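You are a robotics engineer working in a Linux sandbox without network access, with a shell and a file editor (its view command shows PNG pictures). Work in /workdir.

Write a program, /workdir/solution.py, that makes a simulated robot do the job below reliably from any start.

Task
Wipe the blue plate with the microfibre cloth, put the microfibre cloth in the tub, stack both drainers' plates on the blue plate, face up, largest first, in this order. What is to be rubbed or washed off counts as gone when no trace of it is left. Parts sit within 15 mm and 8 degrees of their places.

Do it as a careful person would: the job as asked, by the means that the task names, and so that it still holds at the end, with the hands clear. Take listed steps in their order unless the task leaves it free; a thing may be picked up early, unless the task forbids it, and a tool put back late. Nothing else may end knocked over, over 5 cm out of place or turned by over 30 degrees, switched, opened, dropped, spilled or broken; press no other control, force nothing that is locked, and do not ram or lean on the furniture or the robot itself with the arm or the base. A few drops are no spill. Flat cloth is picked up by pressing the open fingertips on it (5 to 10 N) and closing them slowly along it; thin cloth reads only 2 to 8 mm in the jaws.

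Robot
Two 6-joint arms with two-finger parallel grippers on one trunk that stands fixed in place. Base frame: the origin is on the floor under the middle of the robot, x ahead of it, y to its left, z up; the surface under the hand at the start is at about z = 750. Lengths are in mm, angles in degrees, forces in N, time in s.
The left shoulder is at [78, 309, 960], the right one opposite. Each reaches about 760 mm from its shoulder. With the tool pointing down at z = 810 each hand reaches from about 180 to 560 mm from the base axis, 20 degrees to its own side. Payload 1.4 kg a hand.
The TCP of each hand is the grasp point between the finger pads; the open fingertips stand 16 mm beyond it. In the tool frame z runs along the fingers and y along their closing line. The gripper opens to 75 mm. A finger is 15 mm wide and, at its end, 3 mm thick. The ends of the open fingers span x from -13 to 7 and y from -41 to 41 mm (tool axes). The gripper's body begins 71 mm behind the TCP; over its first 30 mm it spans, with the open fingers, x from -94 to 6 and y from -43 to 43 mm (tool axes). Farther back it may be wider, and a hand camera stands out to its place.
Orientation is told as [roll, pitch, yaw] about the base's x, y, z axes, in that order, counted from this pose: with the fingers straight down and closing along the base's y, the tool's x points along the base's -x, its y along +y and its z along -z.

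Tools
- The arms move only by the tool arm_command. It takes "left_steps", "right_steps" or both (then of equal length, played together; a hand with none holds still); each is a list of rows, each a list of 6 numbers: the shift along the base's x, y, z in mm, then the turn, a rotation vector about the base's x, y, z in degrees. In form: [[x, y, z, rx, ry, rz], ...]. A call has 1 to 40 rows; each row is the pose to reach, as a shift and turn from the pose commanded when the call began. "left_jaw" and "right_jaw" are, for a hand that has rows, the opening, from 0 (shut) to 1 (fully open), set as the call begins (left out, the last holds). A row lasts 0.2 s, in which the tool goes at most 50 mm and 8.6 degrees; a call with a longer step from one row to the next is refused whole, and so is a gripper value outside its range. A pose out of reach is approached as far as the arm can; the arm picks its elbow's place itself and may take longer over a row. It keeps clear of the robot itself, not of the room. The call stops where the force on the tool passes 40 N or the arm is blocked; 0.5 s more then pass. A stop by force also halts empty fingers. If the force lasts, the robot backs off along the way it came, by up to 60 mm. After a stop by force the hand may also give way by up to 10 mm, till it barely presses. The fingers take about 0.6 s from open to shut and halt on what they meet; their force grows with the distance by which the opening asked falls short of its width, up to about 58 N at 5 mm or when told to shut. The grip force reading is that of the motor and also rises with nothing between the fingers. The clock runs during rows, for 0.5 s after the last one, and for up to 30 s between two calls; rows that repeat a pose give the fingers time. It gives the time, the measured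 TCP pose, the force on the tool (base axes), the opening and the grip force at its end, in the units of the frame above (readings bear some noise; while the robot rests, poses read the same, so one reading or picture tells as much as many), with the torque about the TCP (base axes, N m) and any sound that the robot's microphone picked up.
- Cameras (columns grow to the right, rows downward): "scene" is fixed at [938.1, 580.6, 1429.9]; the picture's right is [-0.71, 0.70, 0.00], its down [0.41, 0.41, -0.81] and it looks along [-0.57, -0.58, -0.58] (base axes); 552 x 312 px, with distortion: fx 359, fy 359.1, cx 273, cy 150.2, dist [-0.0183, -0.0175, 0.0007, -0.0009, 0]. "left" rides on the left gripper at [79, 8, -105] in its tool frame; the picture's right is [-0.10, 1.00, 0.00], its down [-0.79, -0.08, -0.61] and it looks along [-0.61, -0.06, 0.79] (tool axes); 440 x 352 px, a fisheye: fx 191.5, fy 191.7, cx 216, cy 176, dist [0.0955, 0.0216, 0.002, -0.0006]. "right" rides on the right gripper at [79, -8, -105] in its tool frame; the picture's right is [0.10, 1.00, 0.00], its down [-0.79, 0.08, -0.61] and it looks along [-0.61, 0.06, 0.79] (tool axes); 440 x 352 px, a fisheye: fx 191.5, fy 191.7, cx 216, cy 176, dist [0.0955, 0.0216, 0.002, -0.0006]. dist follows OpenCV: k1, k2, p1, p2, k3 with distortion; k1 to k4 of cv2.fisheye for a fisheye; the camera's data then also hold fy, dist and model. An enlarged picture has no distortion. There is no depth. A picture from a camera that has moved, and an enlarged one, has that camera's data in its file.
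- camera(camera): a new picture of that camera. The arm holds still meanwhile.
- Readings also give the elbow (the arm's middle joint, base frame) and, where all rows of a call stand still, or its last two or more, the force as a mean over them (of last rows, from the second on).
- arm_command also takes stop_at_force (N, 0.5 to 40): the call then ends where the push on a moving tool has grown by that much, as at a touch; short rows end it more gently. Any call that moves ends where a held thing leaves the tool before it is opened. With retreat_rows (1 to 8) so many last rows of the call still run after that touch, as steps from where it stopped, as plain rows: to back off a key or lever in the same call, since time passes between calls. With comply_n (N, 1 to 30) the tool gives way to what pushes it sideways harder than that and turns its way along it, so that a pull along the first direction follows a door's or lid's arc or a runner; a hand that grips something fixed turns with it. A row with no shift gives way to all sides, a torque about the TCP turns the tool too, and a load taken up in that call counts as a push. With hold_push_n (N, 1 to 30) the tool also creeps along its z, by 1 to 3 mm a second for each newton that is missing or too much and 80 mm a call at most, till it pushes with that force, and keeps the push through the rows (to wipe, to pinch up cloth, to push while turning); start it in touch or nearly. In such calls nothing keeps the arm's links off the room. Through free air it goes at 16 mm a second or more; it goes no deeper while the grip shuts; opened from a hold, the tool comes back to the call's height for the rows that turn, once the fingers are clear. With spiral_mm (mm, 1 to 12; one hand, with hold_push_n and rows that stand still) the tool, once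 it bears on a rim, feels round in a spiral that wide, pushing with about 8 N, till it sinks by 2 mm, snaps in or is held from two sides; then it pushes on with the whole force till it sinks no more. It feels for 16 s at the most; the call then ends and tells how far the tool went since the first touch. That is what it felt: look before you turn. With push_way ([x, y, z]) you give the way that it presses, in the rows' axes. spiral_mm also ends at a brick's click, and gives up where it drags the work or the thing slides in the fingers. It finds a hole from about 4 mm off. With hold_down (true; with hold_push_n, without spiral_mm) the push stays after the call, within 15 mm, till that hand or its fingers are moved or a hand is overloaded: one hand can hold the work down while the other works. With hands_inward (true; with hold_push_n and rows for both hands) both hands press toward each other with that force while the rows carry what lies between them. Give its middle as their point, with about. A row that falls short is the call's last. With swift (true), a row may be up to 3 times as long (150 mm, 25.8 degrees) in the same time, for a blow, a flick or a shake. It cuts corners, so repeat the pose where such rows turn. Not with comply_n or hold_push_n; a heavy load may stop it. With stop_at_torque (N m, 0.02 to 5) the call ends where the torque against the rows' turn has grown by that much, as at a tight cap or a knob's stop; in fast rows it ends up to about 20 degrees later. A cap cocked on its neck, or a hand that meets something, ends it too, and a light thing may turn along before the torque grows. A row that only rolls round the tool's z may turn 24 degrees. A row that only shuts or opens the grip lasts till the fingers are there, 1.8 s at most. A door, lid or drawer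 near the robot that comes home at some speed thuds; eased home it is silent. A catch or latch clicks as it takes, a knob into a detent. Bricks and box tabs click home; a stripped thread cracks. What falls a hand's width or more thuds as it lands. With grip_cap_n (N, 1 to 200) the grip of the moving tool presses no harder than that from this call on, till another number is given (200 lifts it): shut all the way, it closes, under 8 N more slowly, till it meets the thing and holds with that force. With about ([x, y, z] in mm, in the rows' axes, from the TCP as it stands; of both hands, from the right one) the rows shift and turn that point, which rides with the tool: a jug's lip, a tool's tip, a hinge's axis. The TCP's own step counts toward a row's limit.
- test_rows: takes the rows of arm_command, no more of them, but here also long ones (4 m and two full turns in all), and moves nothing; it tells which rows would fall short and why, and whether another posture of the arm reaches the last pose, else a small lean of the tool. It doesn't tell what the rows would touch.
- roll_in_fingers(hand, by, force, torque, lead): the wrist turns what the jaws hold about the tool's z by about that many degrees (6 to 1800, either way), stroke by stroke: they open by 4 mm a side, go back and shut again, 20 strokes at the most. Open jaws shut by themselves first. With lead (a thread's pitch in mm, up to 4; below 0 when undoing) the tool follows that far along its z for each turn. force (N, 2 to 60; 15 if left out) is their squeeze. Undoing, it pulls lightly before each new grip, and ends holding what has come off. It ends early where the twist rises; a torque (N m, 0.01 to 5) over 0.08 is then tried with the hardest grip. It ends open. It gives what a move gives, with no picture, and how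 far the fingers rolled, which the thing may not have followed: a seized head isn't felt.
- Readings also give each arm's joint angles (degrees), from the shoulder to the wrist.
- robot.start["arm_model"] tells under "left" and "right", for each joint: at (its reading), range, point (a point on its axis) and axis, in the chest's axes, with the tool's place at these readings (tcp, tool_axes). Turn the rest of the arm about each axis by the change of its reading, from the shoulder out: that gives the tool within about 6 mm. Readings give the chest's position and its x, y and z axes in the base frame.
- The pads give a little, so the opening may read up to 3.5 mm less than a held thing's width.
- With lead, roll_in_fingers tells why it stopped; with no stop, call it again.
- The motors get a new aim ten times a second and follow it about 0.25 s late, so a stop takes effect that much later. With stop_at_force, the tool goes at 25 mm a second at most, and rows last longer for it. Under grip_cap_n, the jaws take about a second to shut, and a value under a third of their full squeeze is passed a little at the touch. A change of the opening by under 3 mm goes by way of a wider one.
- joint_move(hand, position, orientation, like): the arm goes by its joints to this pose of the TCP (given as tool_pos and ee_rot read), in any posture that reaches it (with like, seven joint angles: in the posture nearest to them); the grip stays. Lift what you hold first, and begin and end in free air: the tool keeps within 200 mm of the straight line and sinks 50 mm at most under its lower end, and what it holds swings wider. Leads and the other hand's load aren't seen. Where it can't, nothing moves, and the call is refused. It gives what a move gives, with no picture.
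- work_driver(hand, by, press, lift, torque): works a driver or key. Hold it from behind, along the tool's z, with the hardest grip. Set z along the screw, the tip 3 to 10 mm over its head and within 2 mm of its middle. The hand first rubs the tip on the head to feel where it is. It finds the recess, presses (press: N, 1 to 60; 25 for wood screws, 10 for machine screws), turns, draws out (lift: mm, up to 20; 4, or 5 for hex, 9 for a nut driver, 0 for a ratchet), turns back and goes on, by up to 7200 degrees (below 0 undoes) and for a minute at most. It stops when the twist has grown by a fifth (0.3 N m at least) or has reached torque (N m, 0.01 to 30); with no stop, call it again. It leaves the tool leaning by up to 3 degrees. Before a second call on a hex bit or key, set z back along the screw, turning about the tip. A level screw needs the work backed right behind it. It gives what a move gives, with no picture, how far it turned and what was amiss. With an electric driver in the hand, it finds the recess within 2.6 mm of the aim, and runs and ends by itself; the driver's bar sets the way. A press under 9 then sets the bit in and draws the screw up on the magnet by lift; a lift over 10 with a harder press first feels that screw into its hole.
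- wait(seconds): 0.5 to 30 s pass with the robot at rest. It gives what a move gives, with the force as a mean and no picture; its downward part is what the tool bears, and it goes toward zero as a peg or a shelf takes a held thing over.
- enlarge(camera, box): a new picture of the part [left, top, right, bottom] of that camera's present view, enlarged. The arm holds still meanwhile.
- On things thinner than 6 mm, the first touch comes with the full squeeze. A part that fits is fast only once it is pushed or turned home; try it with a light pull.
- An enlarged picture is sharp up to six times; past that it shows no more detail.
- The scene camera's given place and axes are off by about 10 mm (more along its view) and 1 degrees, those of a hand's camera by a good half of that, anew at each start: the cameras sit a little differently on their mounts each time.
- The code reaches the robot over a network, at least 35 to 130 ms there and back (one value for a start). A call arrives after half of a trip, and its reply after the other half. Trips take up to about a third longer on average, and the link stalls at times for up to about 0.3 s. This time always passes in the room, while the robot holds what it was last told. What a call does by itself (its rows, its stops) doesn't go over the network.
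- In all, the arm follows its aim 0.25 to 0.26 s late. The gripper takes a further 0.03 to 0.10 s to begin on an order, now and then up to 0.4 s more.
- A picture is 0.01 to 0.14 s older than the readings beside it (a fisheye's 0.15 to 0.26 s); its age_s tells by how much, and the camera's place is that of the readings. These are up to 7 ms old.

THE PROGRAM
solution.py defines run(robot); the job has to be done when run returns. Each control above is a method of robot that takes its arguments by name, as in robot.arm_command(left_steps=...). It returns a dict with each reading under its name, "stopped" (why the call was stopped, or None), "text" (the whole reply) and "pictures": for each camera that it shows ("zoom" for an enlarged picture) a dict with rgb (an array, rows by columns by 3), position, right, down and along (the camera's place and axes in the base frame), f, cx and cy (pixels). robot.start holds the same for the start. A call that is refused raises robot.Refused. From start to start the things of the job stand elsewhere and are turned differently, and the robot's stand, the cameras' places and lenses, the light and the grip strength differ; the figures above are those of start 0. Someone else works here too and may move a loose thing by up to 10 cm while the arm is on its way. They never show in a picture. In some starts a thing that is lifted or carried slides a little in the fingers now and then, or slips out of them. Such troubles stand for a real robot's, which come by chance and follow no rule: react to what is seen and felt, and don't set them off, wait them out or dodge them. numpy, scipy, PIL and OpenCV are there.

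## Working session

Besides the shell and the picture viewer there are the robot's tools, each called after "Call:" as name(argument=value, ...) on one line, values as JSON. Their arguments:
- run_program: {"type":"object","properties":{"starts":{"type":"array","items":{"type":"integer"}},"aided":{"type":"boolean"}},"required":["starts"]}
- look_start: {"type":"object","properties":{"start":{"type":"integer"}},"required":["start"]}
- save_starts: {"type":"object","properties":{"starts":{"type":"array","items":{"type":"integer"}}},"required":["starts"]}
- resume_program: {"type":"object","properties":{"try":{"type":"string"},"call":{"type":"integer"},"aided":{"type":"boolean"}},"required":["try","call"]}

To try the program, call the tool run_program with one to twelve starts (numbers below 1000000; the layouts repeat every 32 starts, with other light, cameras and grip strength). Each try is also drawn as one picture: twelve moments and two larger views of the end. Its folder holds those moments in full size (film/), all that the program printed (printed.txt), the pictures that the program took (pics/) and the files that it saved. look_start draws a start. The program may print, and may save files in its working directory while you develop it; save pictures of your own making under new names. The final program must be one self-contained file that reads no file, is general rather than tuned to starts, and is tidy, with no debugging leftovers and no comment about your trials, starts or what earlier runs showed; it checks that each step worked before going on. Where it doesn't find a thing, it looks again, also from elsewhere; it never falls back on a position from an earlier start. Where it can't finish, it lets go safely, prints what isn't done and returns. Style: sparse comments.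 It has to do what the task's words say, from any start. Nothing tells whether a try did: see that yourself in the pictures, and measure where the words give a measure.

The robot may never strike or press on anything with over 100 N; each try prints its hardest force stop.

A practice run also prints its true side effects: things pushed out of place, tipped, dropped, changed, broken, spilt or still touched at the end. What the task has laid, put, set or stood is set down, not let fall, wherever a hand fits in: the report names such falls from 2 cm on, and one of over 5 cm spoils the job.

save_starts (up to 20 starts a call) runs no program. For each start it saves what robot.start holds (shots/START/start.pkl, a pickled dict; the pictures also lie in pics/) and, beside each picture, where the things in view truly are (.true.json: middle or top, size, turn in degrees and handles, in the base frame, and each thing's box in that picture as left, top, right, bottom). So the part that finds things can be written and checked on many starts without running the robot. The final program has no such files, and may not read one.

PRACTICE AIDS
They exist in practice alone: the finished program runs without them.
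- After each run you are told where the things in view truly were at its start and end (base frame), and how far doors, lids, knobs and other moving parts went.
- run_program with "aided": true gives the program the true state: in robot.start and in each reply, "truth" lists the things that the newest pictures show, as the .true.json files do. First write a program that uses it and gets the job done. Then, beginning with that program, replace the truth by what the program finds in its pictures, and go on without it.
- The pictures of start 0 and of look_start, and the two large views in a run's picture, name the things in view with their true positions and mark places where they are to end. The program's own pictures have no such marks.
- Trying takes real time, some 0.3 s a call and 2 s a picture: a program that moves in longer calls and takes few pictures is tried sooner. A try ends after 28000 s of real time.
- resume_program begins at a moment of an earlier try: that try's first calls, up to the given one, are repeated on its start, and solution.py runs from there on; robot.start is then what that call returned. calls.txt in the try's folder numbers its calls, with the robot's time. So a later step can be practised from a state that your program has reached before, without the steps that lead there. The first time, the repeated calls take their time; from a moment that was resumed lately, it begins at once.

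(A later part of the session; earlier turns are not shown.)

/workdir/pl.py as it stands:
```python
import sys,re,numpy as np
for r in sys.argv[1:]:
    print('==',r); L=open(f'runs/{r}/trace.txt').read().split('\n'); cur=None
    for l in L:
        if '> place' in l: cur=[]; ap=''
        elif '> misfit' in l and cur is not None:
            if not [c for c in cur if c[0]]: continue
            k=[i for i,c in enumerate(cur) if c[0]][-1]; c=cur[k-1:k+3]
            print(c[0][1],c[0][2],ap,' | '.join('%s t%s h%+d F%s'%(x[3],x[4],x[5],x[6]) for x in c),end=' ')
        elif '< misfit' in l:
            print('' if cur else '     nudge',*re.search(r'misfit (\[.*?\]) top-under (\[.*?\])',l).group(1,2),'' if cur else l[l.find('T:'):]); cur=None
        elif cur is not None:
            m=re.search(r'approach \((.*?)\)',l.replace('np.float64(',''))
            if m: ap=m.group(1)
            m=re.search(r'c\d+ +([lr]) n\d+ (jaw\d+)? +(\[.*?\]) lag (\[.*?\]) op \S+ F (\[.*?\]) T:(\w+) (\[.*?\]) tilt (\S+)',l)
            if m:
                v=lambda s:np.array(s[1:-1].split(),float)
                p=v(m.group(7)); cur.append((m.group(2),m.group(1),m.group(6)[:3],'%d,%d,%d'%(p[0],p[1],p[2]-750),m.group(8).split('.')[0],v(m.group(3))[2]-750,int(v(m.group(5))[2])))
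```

```bash
cd /workdir; python3 pl.py 015_start34 015_start37 015_start9 015_start16
```

```text
== 015_start34
l ena -35, 18.5 -7,1,48 t19 h+88 F1 | -7,1,45 t17 h+91 F1 | -2,1,22 t0 h+59 F-5 | -2,1,22 t0 h+123 F-3  [ 1.  -0.6 -0. ] [-1.   0.6  6.7] 
r ena 35, 18.5 -19,-13,57 t19 h+96 F2 | -19,-13,52 t18 h+100 F2 | -13,-9,32 t4 h+73 F-2 | -13,-9,32 t4 h+136 F-6  [6.9 3.4 0. ] [-6.1 -4.4  5.7] 
     nudge [ 7.8  4.4 -0. ] [-6.8 -5.1  6.2] T:ename [-13.  -9. 782.] tilt 4
     nudge [13.7  4.6 -0. ] [-12.6  -5.   13. ] T:ename [-13.  -9. 782.] tilt 4
     nudge [12.8  0.7 -0. ] [-11.7  -1.1  12.2] T:ename [ -4.  -2. 779.] tilt 0
     nudge [11.4 -0.8 -0. ] [-10.2   0.4  12. ] T:ename [ -4.  -2. 779.] tilt 0
     nudge [ 9.  -0.1 -0. ] [-7.9 -0.3 11.5] T:ename [ -4.  -2. 779.] tilt 0
     nudge [ 6.8 -1.5 -0. ] [-5.7  1.1 11.6] T:ename [ -2.  -1. 778.] tilt 0
r sna 35, 10.0 1,-5,47 t11 h+72 F5 | -1,-6,40 t7 h+70 F1 | 1,-3,32 t0 h+76 F-3 | 1,-3,32 t0 h+139 F-4  [4.  2.4 0. ] [ 2.5 -2.6  1. ] 
l sna -35, 10.0 7,7,52 t10 h+79 F4 | 6,9,47 t8 h+79 F2 | 7,9,41 t3 h+78 F-3 | 7,9,41 t3 h+139 F-4  [ -4.7 -10.5  -0. ] [ 6.6 11.2  7.4] 
     nudge [ -4.7 -10.9  -0. ] [ 6.6 11.4  7.9] T:snack [  7.   9. 791.] tilt 3
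     nudge [ -5.2 -11.6  -0. ] [ 7.2 12.2  8.5] T:snack [  7.   9. 791.] tilt 3
     nudge [-0.7 -3.  -0. ] [2.6 3.7 7.5] T:snack [  3.   0. 789.] tilt 0
l sna -35, 10.0 1,1,58 t11 h+85 F2 | -1,2,53 t9 h+85 F0 | -3,2,45 t1 h+84 F-2 | -3,2,45 t1 h+146 F-5  [ 6.2 -2.6  0. ] [-4.4  1.6  5.2] 
     nudge [ 9.7 12.6  0. ] [ -3.2 -14.6   1.3] T:cake  [ -7. -15. 799.] tilt 1
     nudge [ 9.9 13.   0. ] [ -3.3 -14.7   1. ] T:cake  [ -7. -15. 799.] tilt 1
     nudge [11.7 12.6  0. ] [ -5.2 -14.3   1.5] T:cake  [ -7. -15. 799.] tilt 1
     nudge [-0.5  4.   0. ] [ 2.8 -8.5  1.1] T:cake  [  6.  -5. 799.] tilt 0
     nudge [-0.8 -0.1 -0. ] [0.7 2.1 6.1] T:cake  [  3.  -4. 805.] tilt 0
r sam 35, 7.0 1,14,65 t8 h+85 F4 | 0,13,62 t3 h+86 F3 | -2,11,61 t1 h+92 F-1 | -2,11,61 t1 h+152 F-3  [  5.6 -13.   -0. ] [-6.5 15.2  5.1] 
     nudge [  5.9 -13.2  -0. ] [-6.  15.8  5.4] T:samba [ -2.  11. 811.] tilt 1
     nudge [  6.5 -13.4  -0. ] [-4.1 15.3  5.7] T:samba [ -2.  11. 811.] tilt 1
     nudge [ 3.6  8.2 -0. ] [-1.5 -7.1  5.5] T:samba [  1. -11. 811.] tilt 0
     nudge [ 3.5  8.3 -0. ] [-1.5 -7.2  5.6] T:samba [  1. -11. 811.] tilt 0
     nudge [ 3.9  8.3 -0. ] [-1.6 -6.6  5.8] T:samba [  1. -11. 811.] tilt 0
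     nudge [-1.6  2.1 -0. ] [ 4.5 -0.2  5.6] T:samba [  6.  -4. 811.] tilt 0
l sam -35, 7.0 3,-2,73 t8 h+92 F3 | 2,-2,69 t5 h+94 F3 | -3,-2,67 t0 h+99 F-3 | -3,-2,67 t0 h+161 F-4  [ 6.6 -0.4  0. ] [-7.8  1.9  5. ] 
== 015_start37
l ena -35, 18.5 -5,4,49 t18 h+88 F0 | -6,5,43 t17 h+89 F1 | 0,2,22 t0 h+58 F-2 | 0,2,22 t0 h+122 F-3  [-0.8 -1.6 -0. ] [0.8 1.6 6.9] 
r ena 35, 18.5 -3,13,60 t19 h+98 F2 | -3,14,57 t17 h+102 F1 | -5,9,30 t2 h+62 F-2 | -5,9,30 t2 h+127 F-4  [ 4.2 -6.5 -0. ] [-5.3  4.8  6.9] 
     nudge [ 8.1 -7.  -0. ] [-9.   5.2  7.4] T:ename [ -5.   9. 780.] tilt 2
     nudge [ 6.6 -9.1 -0. ] [-7.2  7.2  6.8] T:ename [ -5.   9. 780.] tilt 2
     nudge [ 1.4 -4.7 -0. ] [-1.7  2.8  6.4] T:ename [ -1.   5. 778.] tilt 0
r sna 35, 10.0 -5,-4,44 t11 h+64 F2 | -6,-5,40 t10 h+67 F2 | -5,-3,33 t1 h+67 F-3 | -5,-3,33 t1 h+130 F-4  [7.6 1.8 0. ] [-3.5 -7.4  1.2] 
     nudge [7.9 1.8 0. ] [-3.5 -7.3  1.1] T:snack [ -5.  -3. 783.] tilt 1
     nudge [6.9 2.9 0. ] [-3.8 -7.7  1.7] T:snack [ -5.  -3. 783.] tilt 1
     nudge [2.6 0.1 0. ] [ 0.1 -5.1  1.2] T:snack [ -1.   0. 782.] tilt 0
l sna -35, 10.0 4,-18,54 t10 h+76 F2 | 2,-16,50 t6 h+76 F2 | -13,-2,42 t4 h+67 F-2 | -14,-1,40 t2 h+125 F-4  [10.8  1.4 -0. ] [-8.8 -1.2  6.2] 
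     nudge [11.1  1.2 -0. ] [-9.1 -1.   6.6] T:snack [-14.  -1. 790.] tilt 2
     nudge [12.9  0.5 -0. ] [-10.9  -0.3   8.1] T:snack [-14.  -1. 790.] tilt 2
     nudge [ 4.5  1.  -0. ] [-2.5 -0.8  7.4] T:snack [ -5.  -2. 789.] tilt 1
l sna -35, 10.0 -4,-1,58 t10 h+81 F2 | -6,0,53 t7 h+81 F2 | -14,6,45 t1 h+74 F-3 | -14,6,45 t1 h+137 F-4  [ 8.1 -7.3  0. ] [-6.1  7.8  5.2] 
     nudge [ 8.5 -7.8  0. ] [-6.6  8.4  4.9] T:snack [-14.   6. 795.] tilt 1
     nudge [ 9.3 -7.7  0. ] [-7.3  8.2  5.6] T:snack [-14.   6. 795.] tilt 1
     nudge [ 0.6 -0.6  0. ] [1.4 1.  5.2] T:snack [ -5.  -1. 794.] tilt 0
     nudge [ 10.7 -10.3   0. ] [-4.3 10.9  0.7] T:cake  [-12.  12. 799.] tilt 1
     nudge [ 10.8 -10.7   0. ] [-4.5 11.1 -0. ] T:cake  [-12.  12. 799.] tilt 1
     nudge [ 13. -11.   0.] [-6.4 11.3  1.3] T:cake  [-12.  12. 799.] tilt 1
     nudge [-1.1 -0.8  0. ] [7.6 1.6 1.4] T:cake  [  3.   0. 798.] tilt 0
     nudge [ 2.7 -0.4  0. ] [-3.4  0.2  5.6] T:cake  [ -4.  -1. 806.] tilt 1
r sam 35, 7.0 10,-11,65 t9 h+79 F4 | 9,-12,62 t2 h+79 F2 | 7,-14,62 t1 h+85 F-2 | 7,-14,62 t1 h+143 F-4  [-8.2 11.3 -0. ] [12.1 -9.6  5.4] 
     nudge [-8.6 11.6 -0. ] [12.3 -9.4  5.2] T:samba [  7. -14. 812.] tilt 1
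     nudge [-7.5 11.6 -0. ] [11.6 -9.7  5.5] T:samba [  7. -14. 812.] tilt 1
     nudge [16.4  2.3  0. ] [-14.5  -1.2   4.6] T:samba [-16.  -3. 811.] tilt 0
     nudge [16.5  2.5  0. ] [-14.6  -1.3   4.5] T:samba [-16.  -3. 811.] tilt 0
     nudge [16.4  2.5  0. ] [-14.4  -1.2   4.7] T:samba [-16.  -3. 811.] tilt 0
     nudge [ 1.4 -3.2 -0. ] [1.  4.1 5.4] T:samba [  0.   2. 811.] tilt 0
l sam -35, 7.0 -2,1,71 t8 h+85 F1 | -3,1,68 t4 h+86 F2 | -17,11,72 t6 h+91 F-2 | -15,9,68 t3 h+149 F-4  [12.8 -8.9  0. ] [-12.1   7.    5.2] 
     nudge [13.7 -9.   0. ] [-13.    7.2   5.5] T:samba [-15.   9. 818.] tilt 3
     nudge [14.9 -7.9 -0. ] [-14.2   6.1   6.6] T:samba [-15.   9. 818.] tilt 3
     nudge [ 3.9 -0.2 -0. ] [-2.9 -1.5  7. ] T:samba [ -3.   0. 817.] tilt 0
== 015_start9
l ena -35, 18.5 -7,4,47 t18 h+87 F2 | -7,5,44 t17 h+90 F1 | 2,-3,22 t0 h+55 F-3 | 2,-3,22 t0 h+118 F-5  [-2.7  3.2 -0. ] [ 2.7 -3.2  7. ] 
r ena 35, 18.5 11,-11,60 t19 h+98 F2 | 11,-11,57 t17 h+100 F1 | 13,-11,31 t3 h+59 F-4 | 13,-11,31 t3 h+123 F-3  [-10.1   9.7  -0. ] [ 9.3 -7.8  6.8] 
     nudge [-10.7   9.4  -0. ] [10.7 -7.4  7. ] T:ename [ 13. -11. 781.] tilt 3
     nudge [-11.1   9.4  -0. ] [10.8 -7.4  7.4] T:ename [ 13. -11. 781.] tilt 3
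     nudge [-0.3  2.3 -0. ] [ 0.1 -0.3  7.7] T:ename [  3.  -3. 778.] tilt 0
r sna 35, 10.0 -1,-1,49 t11 h+68 F1 | -3,-2,42 t9 h+69 F0 | -1,-3,32 t0 h+67 F-2 | -1,-3,32 t0 h+131 F-2  [5.  3.1 0. ] [-3.6  0.7  1. ] 
l sna -35, 10.0 -18,0,50 t11 h+73 F2 | -21,1,44 t7 h+71 F0 | -13,-4,41 t3 h+75 F-1 | -13,-4,41 t3 h+137 F-4  [ 9.1  2.2 -0. ] [-7.4 -1.2  6.4] 
     nudge [10.6  2.6 -0. ] [-8.8 -1.6  7.4] T:snack [-13.  -4. 791.] tilt 3
     nudge [14.1  2.5 -0. ] [-12.4  -1.5   8.1] T:snack [-13.  -4. 791.] tilt 3
     nudge [ 1.9  3.5 -0. ] [-0.1 -2.6  7. ] T:snack [ -1.  -5. 788.] tilt 0
l sna -35, 10.0 -2,-6,57 t10 h+80 F2 | -4,-4,52 t8 h+80 F2 | -3,-3,44 t0 h+79 F-2 | -3,-3,44 t0 h+143 F-3  [ 3.7 -0.5 -0. ] [-2.2  1.8  6.3] 
     nudge [-12.8  -2.1   0. ] [19.   5.   1.5] T:cake  [ 15.   2. 799.] tilt 1
     nudge [-13.5  -1.9   0. ] [19.7  4.8  0.8] T:cake  [ 15.   2. 799.] tilt 1
     nudge [-10.5  -0.6   0. ] [16.   4.7  1.9] T:cake  [ 15.   2. 799.] tilt 1
     nudge [-3.7  0.6  0. ] [8.3 3.6 1. ] T:cake  [  8.   0. 798.] tilt 0
     nudge [ 1.8  3.5 -0. ] [-3.8 -3.   6.3] T:cake  [  2.  -4. 805.] tilt 0
r sam 35, 7.0 -12,-9,65 t9 h+80 F2 | -13,-9,62 t3 h+82 F2 | -19,-12,61 t0 h+90 F0 | -19,-12,61 t0 h+147 F-3  [21.  12.5  0. ] [-21.8  -8.1   3.4] 
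     nudge [20.8 12.5  0. ] [-21.6  -7.9   3.3] T:samba [-19. -12. 811.] tilt 0
     nudge [21.7 11.5  0. ] [-22.5  -6.9   3.8] T:samba [-19. -12. 811.] tilt 0
     nudge [ 4.1 -1.3  0. ] [-4.7  5.9  4. ] T:samba [  1.   0. 811.] tilt 0
l sam -35, 7.0 1,-2,70 t9 h+86 F1 | -1,-1,69 t2 h+86 F3 | -14,6,68 t4 h+94 F-2 | -15,6,68 t2 h+152 F-5  [16.2 -6.3  0. ] [-14.3   5.8   5.2] 
     nudge [16.3 -6.2  0. ] [-14.4   5.8   5.1] T:samba [-15.   6. 818.] tilt 2
     nudge [17.5 -5.6 -0. ] [-15.5   5.4   6.5] T:samba [-15.   6. 818.] tilt 2
     nudge [ 0.5  3.6 -0. ] [ 1.5 -3.4  6.7] T:samba [  4.  -4. 817.] tilt 0
== 015_start16
l ena -35, 18.5 -6,3,48 t18 h+86 F2 | -5,2,45 t17 h+91 F1 | 0,0,22 t0 h+51 F-2 | 0,0,22 t0 h+115 F-3  [-0.2  0.4 -0. ] [ 0.2 -0.4  6.8] 
r ena 35, 18.5 -8,11,59 t18 h+94 F1 | -7,12,55 t16 h+96 F2 | -4,7,30 t2 h+63 F-3 | -4,7,30 t2 h+126 F-3  [ 4.9 -5.5 -0. ] [-5.6  5.9  6.2] 
     nudge [ 5.6 -6.3 -0. ] [-6.4  6.6  6.4] T:ename [ -4.   7. 780.] tilt 2
     nudge [ 5.7 -3.6 -0. ] [-6.   2.9  7.8] T:ename [ -4.   7. 780.] tilt 2
     nudge [ 4.1 -3.7 -0. ] [-4.4  2.9  7. ] T:ename [ -2.   4. 779.] tilt 0
r sna 35, 10.0 -2,-3,45 t11 h+64 F3 | -2,-3,40 t8 h+64 F2 | -1,-2,33 t0 h+65 F-2 | -1,-2,33 t0 h+127 F-3  [4.1 0.6 0. ] [ 0.8 -4.9  1.2] 
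l sna -35, 10.0 5,-20,55 t10 h+75 F1 | 4,-19,51 t6 h+75 F2 | -8,-8,40 t2 h+64 F-1 | -8,-8,40 t2 h+123 F-2  [ 8.7  6.1 -0. ] [-6.7 -5.7  7.1] 
     nudge [ 9.3  6.2 -0. ] [-7.3 -5.6  7.8] T:snack [ -8.  -8. 790.] tilt 2
     nudge [ 9.5  4.6 -0. ] [-7.7 -3.7  7.7] T:snack [ -8.  -8. 790.] tilt 2
     nudge [ 5.5 -5.4 -0. ] [-3.7  6.3  7.5] T:snack [ -7.   3. 789.] tilt 0
     nudge [ 7.1 -5.6 -0. ] [-5.3  6.5  6.6] T:snack [ -7.   3. 789.] tilt 0
     nudge [ 7.4 -5.8 -0. ] [-5.6  6.7  6.5] T:snack [ -7.   3. 789.] tilt 0
     nudge [ 5.9 -4.5 -0. ] [-4.2  5.4  6.4] T:snack [ -5.   2. 788.] tilt 0
     nudge [ 5.9 -4.5 -0. ] [-4.1  5.4  6.5] T:snack [ -5.   2. 788.] tilt 0
     nudge [ 6.  -4.5 -0. ] [-4.3  5.4  6.4] T:snack [ -5.   2. 788.] tilt 0
l sna -35, 10.0 -5,-3,58 t10 h+79 F2 | -6,-2,54 t8 h+81 F1 | -9,0,45 t0 h+70 F-2 | -9,0,45 t0 h+133 F-3  [ 6.3  0.8 -0. ] [-4.4 -1.4  6.3] 
     nudge [14.6 -8.7  0. ] [-7.8  8.3  0.3] T:cake  [-20.   9. 799.] tilt 1
     nudge [14.8 -8.6  0. ] [-8.   8.2  0.2] T:cake  [-20.   9. 799.] tilt 1
     nudge [16.6 -9.2  0. ] [-9.8  8.8  1.3] T:cake  [-20.   9. 799.] tilt 1
     nudge [ 4.1 -0.6 -0. ] [2.7 0.3 2.3] T:cake  [ -7.  -3. 798.] tilt 0
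     nudge [-0.1  1.4  0. ] [ 2.1 -1.2  5.4] T:cake  [ -7.  -4. 805.] tilt 0
r sam 35, 7.0 16,-9,67 t6 h+79 F4 | 14,-10,62 t3 h+76 F3 | 9,-12,62 t2 h+82 F-2 | 9,-12,62 t2 h+142 F-2  [-9.2  8.3 -0. ] [15.9 -5.7  6.5] 
     nudge [-10.8   7.7  -0. ] [17.2 -4.8  6.8] T:samba [  9. -12. 812.] tilt 2
     nudge [-11.    7.3  -0. ] [17.6 -4.7  7. ] T:samba [  9. -12. 812.] tilt 2
     nudge [ 9.1  1.9 -0. ] [-2.5  0.6  5.2] T:samba [-11.  -6. 811.] tilt 0
     nudge [ 9.3  2.  -0. ] [-2.7  0.6  5.2] T:samba [-11.  -6. 811.] tilt 0
     nudge [ 8.9  1.8 -0. ] [-2.3  0.8  5.2] T:samba [-11.  -6. 811.] tilt 0
     nudge [-1.5 -1.3 -0. ] [8.1 3.7 5.8] T:samba [  0.  -3. 811.] tilt 0
l sam -35, 7.0 1,-2,71 t7 h+84 F3 | 0,-1,69 t1 h+84 F2 | -15,4,67 t0 h+85 F-2 | -15,4,67 t0 h+148 F-2  [15.7 -6.1  0. ] [-14.    7.2   5.6] 
     nudge [16.1 -6.3  0. ] [-14.5   7.5   5.7] T:samba [-15.   4. 817.] tilt 0
     nudge [16.9 -5.6  0. ] [-15.5   6.9   5.7] T:samba [-15.   4. 817.] tilt 0
     nudge [5.6 3.  0. ] [-4.  -1.8  6. ] T:samba [ -4.  -4. 817.] tilt 0
```

```bash
cd /workdir; cat build.sh; wc -l src/*.py; cat src/kin.py src/cam.py src/fit.py
```

```text
#!/bin/bash
# usage: build.sh [final | "python lines to append"]
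cd /workdir/src
cat kin.py cam.py fit.py things.py arm.py room.py cloth.py plates.py main.py > ../solution.py
if [ "$1" != final ]; then cat debug.py >> ../solution.py; echo "$1" >> ../solution.py; fi
python3 -m py_compile ../solution.py && wc -l ../solution.py
  143 src/arm.py
   64 src/cam.py
  192 src/cloth.py
   99 src/debug.py
   36 src/e1.py
   20 src/e2.py
   85 src/e3.py
   28 src/e4.py
   12 src/e5.py
   17 src/e6.py
   21 src/e_common.py
   62 src/explore_motion.py
  139 src/fit.py
  138 src/kin.py
  111 src/kin_old.py
   19 src/main.py
  249 src/plates.py
  188 src/room.py
  110 src/things.py
 1733 total
"""Wipes the blue plate, puts the cloth in the tub, and stacks the drainers' plates on the blue plate.

Plates are found by fitting their rims to the edges in the hand cameras' pictures. The same fits tell how far
a hand truly is from where it is read, so each grasp and each set-down is aimed from a close look.
"""
from collections import namedtuple
from functools import cached_property

import cv2
import numpy as np
from scipy.spatial import cKDTree
from scipy.spatial.transform import Rotation

UP = np.array([0.0, 0.0, 1.0])
LEVEL = np.array([1.0, 1.0, 0.0])
TOOL_DOWN = np.diag([-1.0, 1.0, -1.0])


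# ---------------------------------------------------------------- geometry

def unit(v):
    v = np.asarray(v, float)
    return v / np.linalg.norm(v, axis=-1, keepdims=True)


def rot(vector):
    """Rotation matrix of a rotation vector in degrees."""
    return cv2.Rodrigues(np.radians(np.asarray(vector, float)))[0]


def rotvec(R):
    return Rotation.from_matrix(R).as_rotvec(degrees=True)


def pose(R, p):
    T = np.eye(4)
    T[:3, :3], T[:3, 3] = R, p
    return T


def inv(T):
    return pose(T[:3, :3].T, -T[:3, :3].T @ T[:3, 3])


def apply(T, points):
    return np.asarray(points, float) @ T[:3, :3].T + T[:3, 3]


def shifted(T, shift):
    return pose(T[:3, :3], T[:3, 3] + shift)


def backed(T, distance):
    """A tool pose drawn back along its fingers."""
    return shifted(T, -distance * T[:3, 2])


def frame(z, y, p):
    """Pose at p with this z axis and its y axis as near to y as can be."""
    z = unit(z)
    x = unit(np.cross(y, z))
    return pose(np.column_stack([x, np.cross(z, x), z]), p)


def heading(degrees):
    return np.array([np.cos(np.radians(degrees)), np.sin(np.radians(degrees)), 0.0])


def azimuth(v):
    return np.degrees(np.arctan2(v[1], v[0]))


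def angle_about(axis, a, b):
    """The turn about the axis that takes a to b."""
    return np.degrees(np.arctan2(axis @ np.cross(a, b), a @ b - (a @ axis) * (b @ axis)))


def gap(A, B):
    """Shift and turn from pose A to pose B, in the base's axes."""
    return np.r_[B[:3, 3] - A[:3, 3], rotvec(B[:3, :3] @ A[:3, :3].T)]


def between(A, B, t):
    d = gap(A, B) * t
    return pose(rot(d[3:]) @ A[:3, :3], A[:3, 3] + d[:3])


class Chain:
    """Kinematics of one arm (yaw, three pitch joints, yaw, roll), from the robot's own description."""

    def __init__(self, model, chest):
        self.used = [i for i, (low, high) in enumerate(model['range']) if high > low]
        self.at = np.array(model['at'], float)[self.used]
        self.low, self.high = np.array(model['range'], float)[self.used].T
        self.points = apply(chest, np.array(model['point'])[self.used])
        self.axes = unit(np.array(model['axis'])[self.used]) @ chest[:3, :3].T
        self.tool = chest @ frame(model['tool_axes'][2], model['tool_axes'][1], model['tcp'])
        self.base = self.points[0]
        self.wrist = self.points[4] + self.axes[4] * ((self.points[5] - self.points[4]) @ self.axes[4])

    def forward(self, q):
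        """The tool's pose, and the joints' points and axes."""
        R, t = np.eye(3), np.zeros(3)
        points, axes = [], []
        for point, axis, turn in zip(self.points, self.axes, q - self.at):
            points.append(R @ point + t)
            axes.append(R @ axis)
            R = R @ rot(axis * turn)
            t = points[-1] - R @ point
        return pose(R, t) @ self.tool, np.array(points), np.array(axes)

    def solve(self, T):
        """Joint angles for T, within their limits or not; None if T is too far away."""
        swivel, pitch, _, _, yaw, roll = self.axes
        motion = T @ inv(self.tool)
        wrist = apply(motion, self.wrist) - self.base
        q0 = angle_about(swivel, self.wrist - self.base, wrist)
        back = rot(-q0 * swivel)
        R = back @ motion[:3, :3]
        total = angle_about(pitch, np.cross(pitch, roll), np.cross(pitch, R @ roll))
        pitched = rot(total * pitch)
        q4 = angle_about(yaw, roll, pitched.T @ R @ roll)
        q5 = angle_about(roll, yaw, (pitched @ rot(q4 * yaw)).T @ R @ yaw)
        reach = back @ wrist + self.base + pitched @ (self.points[3] - self.wrist) - self.points[1]
        upper, lower = np.diff(self.points[1:4], axis=0)
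        a, b, c = (np.linalg.norm(np.cross(pitch, v)) for v in (upper, lower, reach))
        if not abs(a - b) < c < a + b:
            return None
        q2 = np.degrees(np.arccos((c * c - a * a - b * b) / (2 * a * b))) - angle_about(pitch, upper, lower)
        q1 = angle_about(pitch, upper + rot(q2 * pitch) @ lower, reach)
        middle = (self.low + self.high) / 2
        return (self.at + [q0, q1, q2, total - q1 - q2, q4, q5] - middle + 180) % 360 - 180 + middle

    def margin(self, q):
        """Degrees to the nearest joint limit, a nearly straight elbow counting as one."""
        if q is None:
            return -90.0
        return min((q - self.low).min(), (self.high - q).min(), (q[2] - 24) / 2)


# ---------------------------------------------------------------- cameras

class View:
    """A picture with its camera's pose and lens."""

    def __init__(self, picture):
        self.rgb = np.asarray(picture['rgb'])
        self.T = self.stated = frame(picture['along'], picture['down'], picture['position'])
        self.f = np.array([picture['f'], picture.get('fy', picture['f'])], float)
        self.c = np.array([picture['cx'], picture['cy']], float)
        self.model = picture.get('model')
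        self.dist = np.asarray(picture.get('dist', np.zeros(5)), float)
        self.size = np.array(self.rgb.shape[1::-1])
        self.clear = np.ones(self.rgb.shape[:2], bool)
        self.clear[:3] = self.clear[-3:] = self.clear[:, :3] = self.clear[:, -3:] = False
        if self.model == 'fisheye':
            v, u = np.indices(self.clear.shape)
            self.clear &= np.hypot(u - self.c[0], v - self.c[1]) < 1.15 * self.f[0]

    @cached_property
    def edges(self):
        return Edges(self.rgb)

    def shows(self, px):
        u, v = np.moveaxis(np.clip(np.rint(px), 0, self.size - 1).astype(int), -1, 0)
        return self.clear[v, u]

    def cover(self, points, margin=5):
        """Marks the convex body with these corners as standing in the way."""
        t = np.linspace(0, 1, 7)[:, None, None, None]
        px = self.project((points[:, None] * t + points * (1 - t)).reshape(-1, 3))
        hull = cv2.convexHull(np.clip(px, -2000, 2000).astype(np.int32))
        mask = cv2.fillConvexPoly(np.zeros(self.clear.shape, np.uint8), hull, 1)
        self.clear &= cv2.polylines(mask, [hull], True, 1, 2 * margin) == 0

    def pixels(self, P):
        """Pixels of points given in the camera's frame."""
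        k = self.dist
        if self.model == 'fisheye':
            r = np.hypot(P[..., 0], P[..., 1]) + 1e-9
            t = np.arctan2(r, P[..., 2])
            s = np.minimum(t, 1.6) ** 2
            xy = P[..., :2] * (t * (1 + s * (k[0] + s * (k[1] + s * (k[2] + s * k[3])))) / r)[..., None]
        else:
            xy = P[..., :2] / np.maximum(P[..., 2:], 1e-3)
            if self.model == 'radial':
                x, y = xy[..., 0], xy[..., 1]
                s = np.minimum(x * x + y * y, 1.5)
                g = 1 + s * (k[0] + s * (k[1] + s * k[4]))
                xy = np.stack([x * g + 2 * k[2] * x * y + k[3] * (s + 2 * x * x),
                               y * g + k[2] * (s + 2 * y * y) + 2 * k[3] * x * y], -1)
        return xy * self.f + self.c

    def project(self, points):
        return self.pixels(apply(inv(self.T), points))

    def plan(self, middle, size, step):
        """The level square about a point, as seen from above: its colours, where it is in sight, and its points."""
        ticks = np.arange(-size / 2, size / 2 + step, step)
        points = middle + np.stack([*np.meshgrid(ticks, ticks, indexing='ij'), np.zeros((len(ticks),) * 2)], -1)
        px = self.project(points).astype(np.float32)
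        return cv2.remap(self.rgb, px, None, cv2.INTER_LINEAR), self.shows(px), points


# ---------------------------------------------------------------- fitting outlines to a picture

class Edges:
    """The thin colour edges of a picture, with their directions."""
    BINS = 12

    def __init__(self, rgb):
        root = np.sqrt(cv2.GaussianBlur(rgb.astype(np.float32), (0, 0), 0.9) + 12)
        grey = root.mean(2, keepdims=True)
        tones = np.concatenate([grey, 1.6 * (root - grey)], 2)
        gx, gy = (cv2.Sobel(tones, cv2.CV_32F, *d, ksize=3, scale=0.125) for d in ((1, 0), (0, 1)))
        a, b, c = (gx * gx).sum(2), (gx * gy).sum(2), (gy * gy).sum(2)
        power = np.sqrt(np.hypot(a - c, 2 * b))
        angle = 0.5 * np.arctan2(2 * b, a - c)
        v, u = np.indices(power.shape, dtype=np.float32)
        nx, ny = np.cos(angle), np.sin(angle)
        ahead, behind = (cv2.remap(power, u + s * nx, v + s * ny, cv2.INTER_LINEAR) for s in (1, -1))
        peak = (power >= ahead) & (power > behind) & (power > max(0.13, 2.5 * np.median(power)))
        step = (0.5 * (behind - ahead) / np.minimum(ahead + behind - 2 * power, -1e-6))[peak]
        self.normals = np.column_stack([nx[peak], ny[peak]])
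        self.points = np.column_stack([u[peak], v[peak]]) + self.normals * step[:, None]
        self.tree = cKDTree(self.key(self.points, self.normals))
        self.distance = np.empty((self.BINS,) + power.shape, np.float32)
        for k in range(self.BINS):
            alike = peak & (np.abs(np.cos(angle - k * np.pi / self.BINS)) > np.cos(np.radians(17)))
            self.distance[k] = cv2.distanceTransform((~alike).astype(np.uint8), cv2.DIST_L2, 3)

    @staticmethod
    def key(points, normals):
        x, y = normals.T
        return np.column_stack([points, 4 * (x * x - y * y), 8 * x * y])


def spin(axis, about=(0, 0, 0)):
    """The twist of a turn by the rotation vector `axis` (degrees) about a point."""
    w = np.radians(np.asarray(axis, float))
    return np.r_[w, np.cross(about, w)]


def slide(shift):
    return np.r_[0.0, 0.0, 0.0, shift]


def motions(twists):
    """The rigid motions of an array of twists."""
    w, v = twists[..., :3], twists[..., 3:]
    M = np.zeros(twists.shape[:-1] + (4, 4))
    M[..., :3, :3] = Rotation.from_rotvec(w.reshape(-1, 3)).as_matrix().reshape(w.shape + (3,))
    M[..., :3, 3] = v + np.cross(w, v + np.cross(w, v) / 3) / 2
    M[..., 3, 3] = 1
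    return M


class Fit:
    """Lays the shapes' outlines on a picture's edges.

    A freedom is a twist of one standard deviation and the shape that it moves (None for all).
    """

    def __init__(self, view, shapes, freedoms, screens=(), tries=3000):
        self.view, self.shapes, self.screens = view, list(shapes), list(screens)
        self.samples = {n: np.array([shape.outline(n) for shape in shapes]) for n in (36, 120)}
        self.modes = np.zeros((len(freedoms), len(shapes), 6))
        for mode, (twist, which) in zip(self.modes, freedoms):
            mode[slice(None) if which is None else which] = twist
        self.score, self.x, self.found = max(map(self.refine, self.search(tries)), key=lambda result: result[0])

    def motion(self, part=np.s_[:], x=None):
        """How a part of the freedoms moves each shape."""
        return motions(np.tensordot((self.x if x is None else x)[..., part], self.modes[part], 1))

    def points(self, x, n):
        M = self.motion(x=x)
        return self.samples[n] @ M[..., :3, :3].swapaxes(-1, -2) + M[..., None, :3, 3]

    def pixels(self, x, n):
        """Pixels along the outlines, and the outlines' normals there."""
        px = self.view.project(self.points(x, n))
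        return px, unit(np.gradient(px, axis=-2)[..., ::-1] * [1, -1] + 1e-9)

    def visible(self, x, n):
        points = self.points(x, n)
        shapes = [shape.at(M) for shape, M in zip(self.shapes, self.motion(x=x))]
        shown = self.view.shows(self.view.project(points))
        for k in range(len(shapes)):
            for other in shapes[:k] + shapes[k + 1:] + self.screens:
                shown[k] &= ~other.hides(self.view.T[:3, 3], points[k])
        return shown

    def match(self, x, shown, blur):
        px, normals = (a[..., shown, :] for a in self.pixels(x, 36))
        u, v = np.moveaxis(np.clip(np.rint(px), 0, self.view.size - 1).astype(int), -1, 0)
        k = np.rint(np.arctan2(normals[..., 1], normals[..., 0]) * Edges.BINS / np.pi).astype(int)
        near = 1 / (1 + (self.view.edges.distance[k % Edges.BINS, v, u] / blur) ** 2)
        return np.where(self.view.clear[v, u], near, 0.25).mean(-1)

    def search(self, tries):
        """Several good guesses, by annealed random search."""
        rng = np.random.default_rng(1)
        m = len(self.modes)
        shown = self.visible(np.zeros(m), 36)
        if shown.sum() < 6:
            shown[:] = True
        x = rng.normal(size=(tries, m))
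        x[0] = 0
        px = self.pixels(np.vstack([np.zeros(m), 0.01 * np.eye(m)]), 36)[0][:, shown]
        J = (px[1:] - px[0]).reshape(m, -1) * 100 / np.sqrt(shown.sum())
        stiffness, ways = np.linalg.eigh(J @ J.T)
        for blur, count in ((7, 120), (5, 80), (3.5, 50), (2.5, 30), (1.8, 8)):
            score = np.concatenate([self.match(part, shown, blur) for part in np.array_split(x, len(x) // 1000 + 1)])
            best, rest = [], x[np.argsort(0.004 * (x * x).sum(1) - score)[:1500]]
            while len(rest) and len(best) < count:
                best.append(rest[0])
                rest = rest[np.linalg.norm((rest - rest[0]) @ J, axis=1) > 0.9 * blur]
            spread = ways / np.sqrt(4 + np.abs(stiffness) / (0.55 * blur) ** 2)
            x = np.repeat(best, 1500 // len(best), 0)
            x = np.vstack([best, x + rng.normal(size=x.shape) @ spread.T])
        return best + [np.zeros(m)]

    def refine(self, x):
        """Least squares from a guess. Gives the score, the unknowns, and each outline's share that lies on edges."""
        m, edges = len(x), self.view.edges
        for gate in (4, 3, 2, 1.5, 1.2, 1, 1):
            shown = self.visible(x, 120)
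            if shown.sum() < 8:
                return 0.0, x, np.zeros(len(shown))
            px, normals = self.pixels(x + np.vstack([np.zeros(m), 0.01 * np.eye(m)]), 120)
            px, normals = px[:, shown], normals[0, shown]
            off, near = edges.tree.query(Edges.key(px[0], normals))
            error = ((edges.points[near] - px[0]) * normals).sum(1)
            weight = 1 / (1 + (off / (1.5 * gate)) ** 4) / (1 + (error / gate) ** 2)
            J = ((px[1:] - px[0]) * normals).sum(2) * 100
            JW = J * weight / (3 * gate) ** 2
            x = x + np.linalg.solve(JW @ J.T + np.eye(m), JW @ error - x)
        hits = np.zeros(shown.shape)
        hits[shown] = 1 / (1 + (off / 2) ** 4)
        return hits.sum() / (shown.sum() + 12) - 0.004 * x @ x, x, hits.sum(1) / (shown.sum(1) + 4)
```

```bash
cd /workdir; cat src/things.py src/arm.py
```

```text
# ---------------------------------------------------------------- the things

TABLE = 750.0
# slope: of the wall under the rim; grip: how far the fingertips go along it; floor: how high the next plate sits
Kind = namedtuple('Kind', 'name radius height slope grip floor')
BLUE = Kind('blue plate', 122.5, 28.5, 14, 0, 8.5)
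ENAMEL = Kind('enamel plate', 105, 26.5, 16.5, 24, 6)
SNACK = Kind('snack plate', 88, 22.5, 25, 22, 6)
CAKE = Kind('cake plate', 72, 18.5, 23, 19, 6)
SAMBAL = Kind('sambal dish', 55, 17.5, 28, 16, 6)
# each drainer's plates, with the places of their rims' middles along the drainer and above the table
DRAINERS = {
    'right': [(ENAMEL, -91.8, 102.6), (SNACK, -42, 86.6), (CAKE, 7.5, 71.9), (SAMBAL, 57, 55.7)],
    'left': [(ENAMEL, -91.8, 102.6), (SNACK, -42, 86.6), (SNACK, 2, 86.6), (CAKE, 51.5, 71.9), (SAMBAL, 101.1, 55.7)]}
STANDING = np.array([np.sin(np.radians(70)), 0, np.cos(np.radians(70))])
TUB_SIZE = np.array([180.0, 220.0, 45.0])


class Line:
    def __init__(self, corners):
        self.corners = np.asarray(corners, float)

    def at(self, T):
        return Line(apply(T, self.corners))

    def outline(self, n):
        run = np.r_[0, np.cumsum(np.linalg.norm(np.diff(self.corners, axis=0), axis=1))]
        return np.column_stack([np.interp(np.linspace(0, run[-1], n), run, c) for c in self.corners.T])

    def body(self):
        return self.outline(80)

    def hides(self, eye, points):
        return np.False_


class Plate:
    """A plate, by the middle of its rim and the normal on its face side."""

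    def __init__(self, kind, centre, normal):
        self.kind, self.centre, self.normal = kind, np.array(centre, float), unit(normal)

    def at(self, T):
        return Plate(self.kind, apply(T, self.centre), T[:3, :3] @ self.normal)

    def outline(self, n):
        a = unit(np.cross(self.normal, np.eye(3)[np.argmin(np.abs(self.normal))]))
        t = np.linspace(0, 2 * np.pi, n, endpoint=False)[:, None]
        return self.centre + self.kind.radius * (np.cos(t) * a + np.sin(t) * np.cross(self.normal, a))

    def body(self):
        spokes = self.outline(40) - self.centre
        rings = ((1, 0, 1), (0.8, 0.3, 2), (0.55, 1, 2), (0.25, 1, 5))
        return np.vstack([self.centre + share * spokes[::skip] - drop * self.kind.height * self.normal
                          for share, drop, skip in rings])

    def hides(self, eye, points):
        ray = points - eye
        t = ((self.centre - eye) @ self.normal) / (ray @ self.normal + 1e-9)
        inside = np.linalg.norm(eye + t[:, None] * ray - self.centre, axis=1) < self.kind.radius + 1
        return inside & (t > 0) & (t < 1)

    def slopes(self):
        """In the plate's plane: the level direction away from the robot, and the way up."""
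        level = unit(np.cross(UP, self.normal))
        return level * np.sign(level[0]), np.cross(self.normal, level)


def rounded(length, width, radius, z):
    corners = [[sx * (length / 2 - radius), sy * (width / 2 - radius), z] + radius * heading(90 * k + angle)
               for k, (sx, sy) in enumerate(((1, 1), (-1, 1), (-1, -1), (1, -1))) for angle in (0, 30, 60, 90)]
    return Line(corners + corners[:1])


class Group:
    """Things that stand together: the shapes are looked for, the fittings only kept clear of."""

    def __init__(self, name, shapes, fittings=()):
        self.name, self.shapes, self.fittings = name, list(shapes), list(fittings)
        self.T = np.eye(4)

    @property
    def middle(self):
        return self.T[:3, 3]

    def move(self, M):
        self.T = M @ self.T
        self.shapes, self.fittings = ([part.at(M) for part in parts] for parts in (self.shapes, self.fittings))
        return self


def drainer(side):
    plates = [Plate(kind, [along, 0, height], STANDING) for kind, along, height in DRAINERS[side]]
    fittings = [rounded(287, 130, 15, 10)]
    for plate in plates:
        across, up = np.array([0, 35, 0]), plate.slopes()[1] * plate.kind.radius
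        back = plate.centre - (plate.kind.height + 2) * STANDING
        fittings.append(Line([back - up + across, back + 0.62 * up + across,
                              back + 0.62 * up - across, back - up - across]))
    return Group(side + ' drainer', plates, fittings)


def tub():
    return Group('tub', [rounded(*TUB_SIZE[:2], 22, TUB_SIZE[2])])


def blue_plate():
    return Group('stack', [Plate(BLUE, UP * BLUE.height, UP)])


# ---------------------------------------------------------------- the arms

TIPS = 16.0
FINGER = np.array([[7.5, 23.9, -53.5], [5.5, 8.2, -9.3], [6.8, 2.7, 15.9],
                   [5.6, 0.5, 16.5], [-6.7, 0.3, 15.3], [-46.8, 2.3, -31.0]])
HAND_BALLS = np.array(
    [[-12, 0, -25, 16], [-12, 0, -52, 24], [-42, 0, -52, 24], [-72, 0, -60, 24], [30, 0, -112, 9], [86, 0, -113, 26]]
    + [[x, y, -86, 17] for x in (-80, -44, -9) for y in (-28, 28)] + [[-44, 0, z, 31] for z in (-120, -150, -180)],
    float)


class Trouble(Exception):
    """A step did not work."""


class Arm:
    """One arm. Its poses are true ones, as far as `error` (a turn and a shift from the readings) is known."""

    def __init__(self, robot, side, readings):
        self.robot, self.side, self.readings = robot, side, readings
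        self.sign = 1 if side == 'right' else -1
        chest = pose(np.array(readings['chest axes']).T, readings['chest position'])
        self.chain = Chain(robot.start['arm_model'][side], chest)
        self.mount = frame([-0.609, 0.06 * self.sign, 0.791], [-0.787, 0.078 * self.sign, -0.612],
                           [79, -7.7 * self.sign, -104.8])
        self.error, self.errors = np.eye(4), {}

    def read(self, name):
        return self.readings[f'{self.side}_{name}']

    def true(self, T):
        return pose(self.error[:3, :3] @ T[:3, :3], T[:3, 3] + self.error[:3, 3])

    def as_read(self, T):
        return pose(self.error[:3, :3].T @ T[:3, :3], T[:3, 3] - self.error[:3, 3])

    @property
    def T(self):
        R = Rotation.from_euler('xyz', self.read('ee_rot'), degrees=True).as_matrix()
        return self.true(pose(R @ TOOL_DOWN, self.read('tool_pos')))

    @property
    def q(self):
        return np.array(self.read('joint angles'))[self.chain.used]

    def correct(self, M, group):
        """Notes that the hand is truly at M @ T, here at this group."""
        read, true = self.as_read(self.T), M @ self.T
        self.error = self.errors[group.name] = pose(true[:3, :3] @ read[:3, :3].T, true[:3, 3] - read[:3, 3])

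    def expect(self, group):
        self.error = self.errors.get(group.name, self.error)

    def solve(self, T):
        return self.chain.solve(self.as_read(T))

    def balls(self, q):
        """The tool's pose, and the centres and radii of balls that stand for the hand, wrist and forearm."""
        T, joints, _ = self.chain.forward(q)
        T, (elbow, pitch, yaw) = self.true(T), joints[2:5] + self.error[:3, 3]
        links = [yaw, (yaw + pitch) / 2, pitch] + [pitch + (elbow - pitch) * t for t in (0.2, 0.4, 0.6)]
        return T, np.vstack([apply(T, HAND_BALLS[:, :3]), links]), np.r_[HAND_BALLS[:, 3], 40, 36, 45, 34, 34, 34]

    def command(self, rows, jaw=None, **options):
        if jaw is not None:
            options[self.side + '_jaw'] = float(np.clip(jaw / 75, 0, 1))
        options[self.side + '_steps'] = np.round(rows, 3).tolist()
        self.readings.update(self.robot.arm_command(**options))
        return self.readings['stopped']

    def grip(self, opening, rows=3, **options):
        self.command(np.zeros((rows, 6)), opening, **options)
        return self.read('opening')

    def follow(self, poses, speed=36.0, turn=7.0, **options):
        """Goes through the poses, easing in and out, at so many mm and degrees a row."""
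        poses = [self.as_read(T) for T in [self.T, *poses]]
        cost = np.array([max(np.linalg.norm(d[:3]) / speed, np.linalg.norm(d[3:]) / turn, 1e-6)
                         for d in map(gap, poses, poses[1:])])
        ends = np.r_[0, np.cumsum(cost)]
        n = int(np.ceil(ends[-1] + (1 if ends[-1] > 0.5 else 0)))
        steps = np.minimum(1, 0.5 + 0.5 * np.minimum(np.arange(n), np.arange(n)[::-1]))
        path = [poses[0]]
        for s in np.cumsum(steps) / steps.sum() * ends[-1]:
            i = min(np.searchsorted(ends, s), len(cost)) - 1
            path.append(between(poses[i], poses[i + 1], (s - ends[i]) / cost[i]))
        for k in range(0, n, 40):
            stopped = self.command([gap(path[k], T) for T in path[k + 1:k + 41]], **options)
            if stopped:
                raise Trouble(f'the {self.side} hand was {stopped}')

    def settle(self, T, within=1.5):
        """Takes out what the soft joints have left of the way to T."""
        for _ in range(3):
            d = gap(self.T, T)
            if np.linalg.norm(d[:3]) < within and np.linalg.norm(d[3:]) < 0.7 * within:
                break
            self.follow([T], speed=15)

    def look(self):
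        view = View(self.robot.camera(camera=self.side)['pictures'][self.side])
        view.T = self.T @ self.mount
        half = self.read('opening') / 2
        for s in (-1, 1):
            view.cover(apply(self.T, [[x, s * (half + y), z] for xs, ys, z in (
                ((-7, 7), (0, 3), 16), ((-94, 7), (2, 26), -62), ((-94, 7), (2, 26), -74)) for x in xs for y in ys]), 2)
        view.cover(apply(self.T, [[x, y, z] for x in (-94, 7) for y in (-45, 45) for z in (-68, -125)]))
        return view

    def magnify(self, points):
        """An enlarged picture of the part of the view that holds these points."""
        view = self.look()
        px = view.project(points)
        box = np.clip([px.min(0), px.max(0)], 0, view.size - 1)
        zoom = View(self.robot.enlarge(camera=self.side, box=[int(c) for c in box.ravel()])['pictures']['zoom'])
        zoom.T = view.T @ inv(view.stated) @ zoom.stated
        return zoom

    def calibrate(self):
        """Finds where the camera sits on the hand, from the outline of the open fingers."""
        view = View(self.robot.camera(camera=self.side)['pictures'][self.side])
        view.T = self.mount
        fingers = [(FINGER + [0, self.read('opening') / 2, 0]) * [1, s, 1] for s in (-1, 1)]
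        freedoms = [(slide(size * way), None) for size, way in zip((4, 4, 8), self.mount[:3, :3].T)]
        freedoms += [(spin(0.4 * way, self.mount[:3, 3]), None) for way in np.eye(3)]
        fit = Fit(view, [Line(f[part]) for f in fingers for part in np.s_[:3, 2:5, 4:]], freedoms)
        if fit.score > 0.5:
            self.mount = inv(fit.motion()[0]) @ self.mount
        return fit.score > 0.5


def leaning(point, lean, bearing, yaw=0.0):
    """A tool pose that leans from straight down toward a bearing, turned about its fingers by yaw."""
    z = heading(bearing) * np.sin(np.radians(lean)) - UP * np.cos(np.radians(lean))
    return frame(z, heading(bearing + 90), point) @ pose(rot([0, 0, yaw]), np.zeros(3))


def vantage(arm, target, distance, lean, bearing):
    """A tool pose whose camera has the target in the clear part of its picture."""
    R = leaning(np.zeros(3), lean, bearing)[:3, :3]
    return pose(R, target - R @ (distance * unit([-0.27, 0, 1]) + arm.mount[:3, 3]))
```

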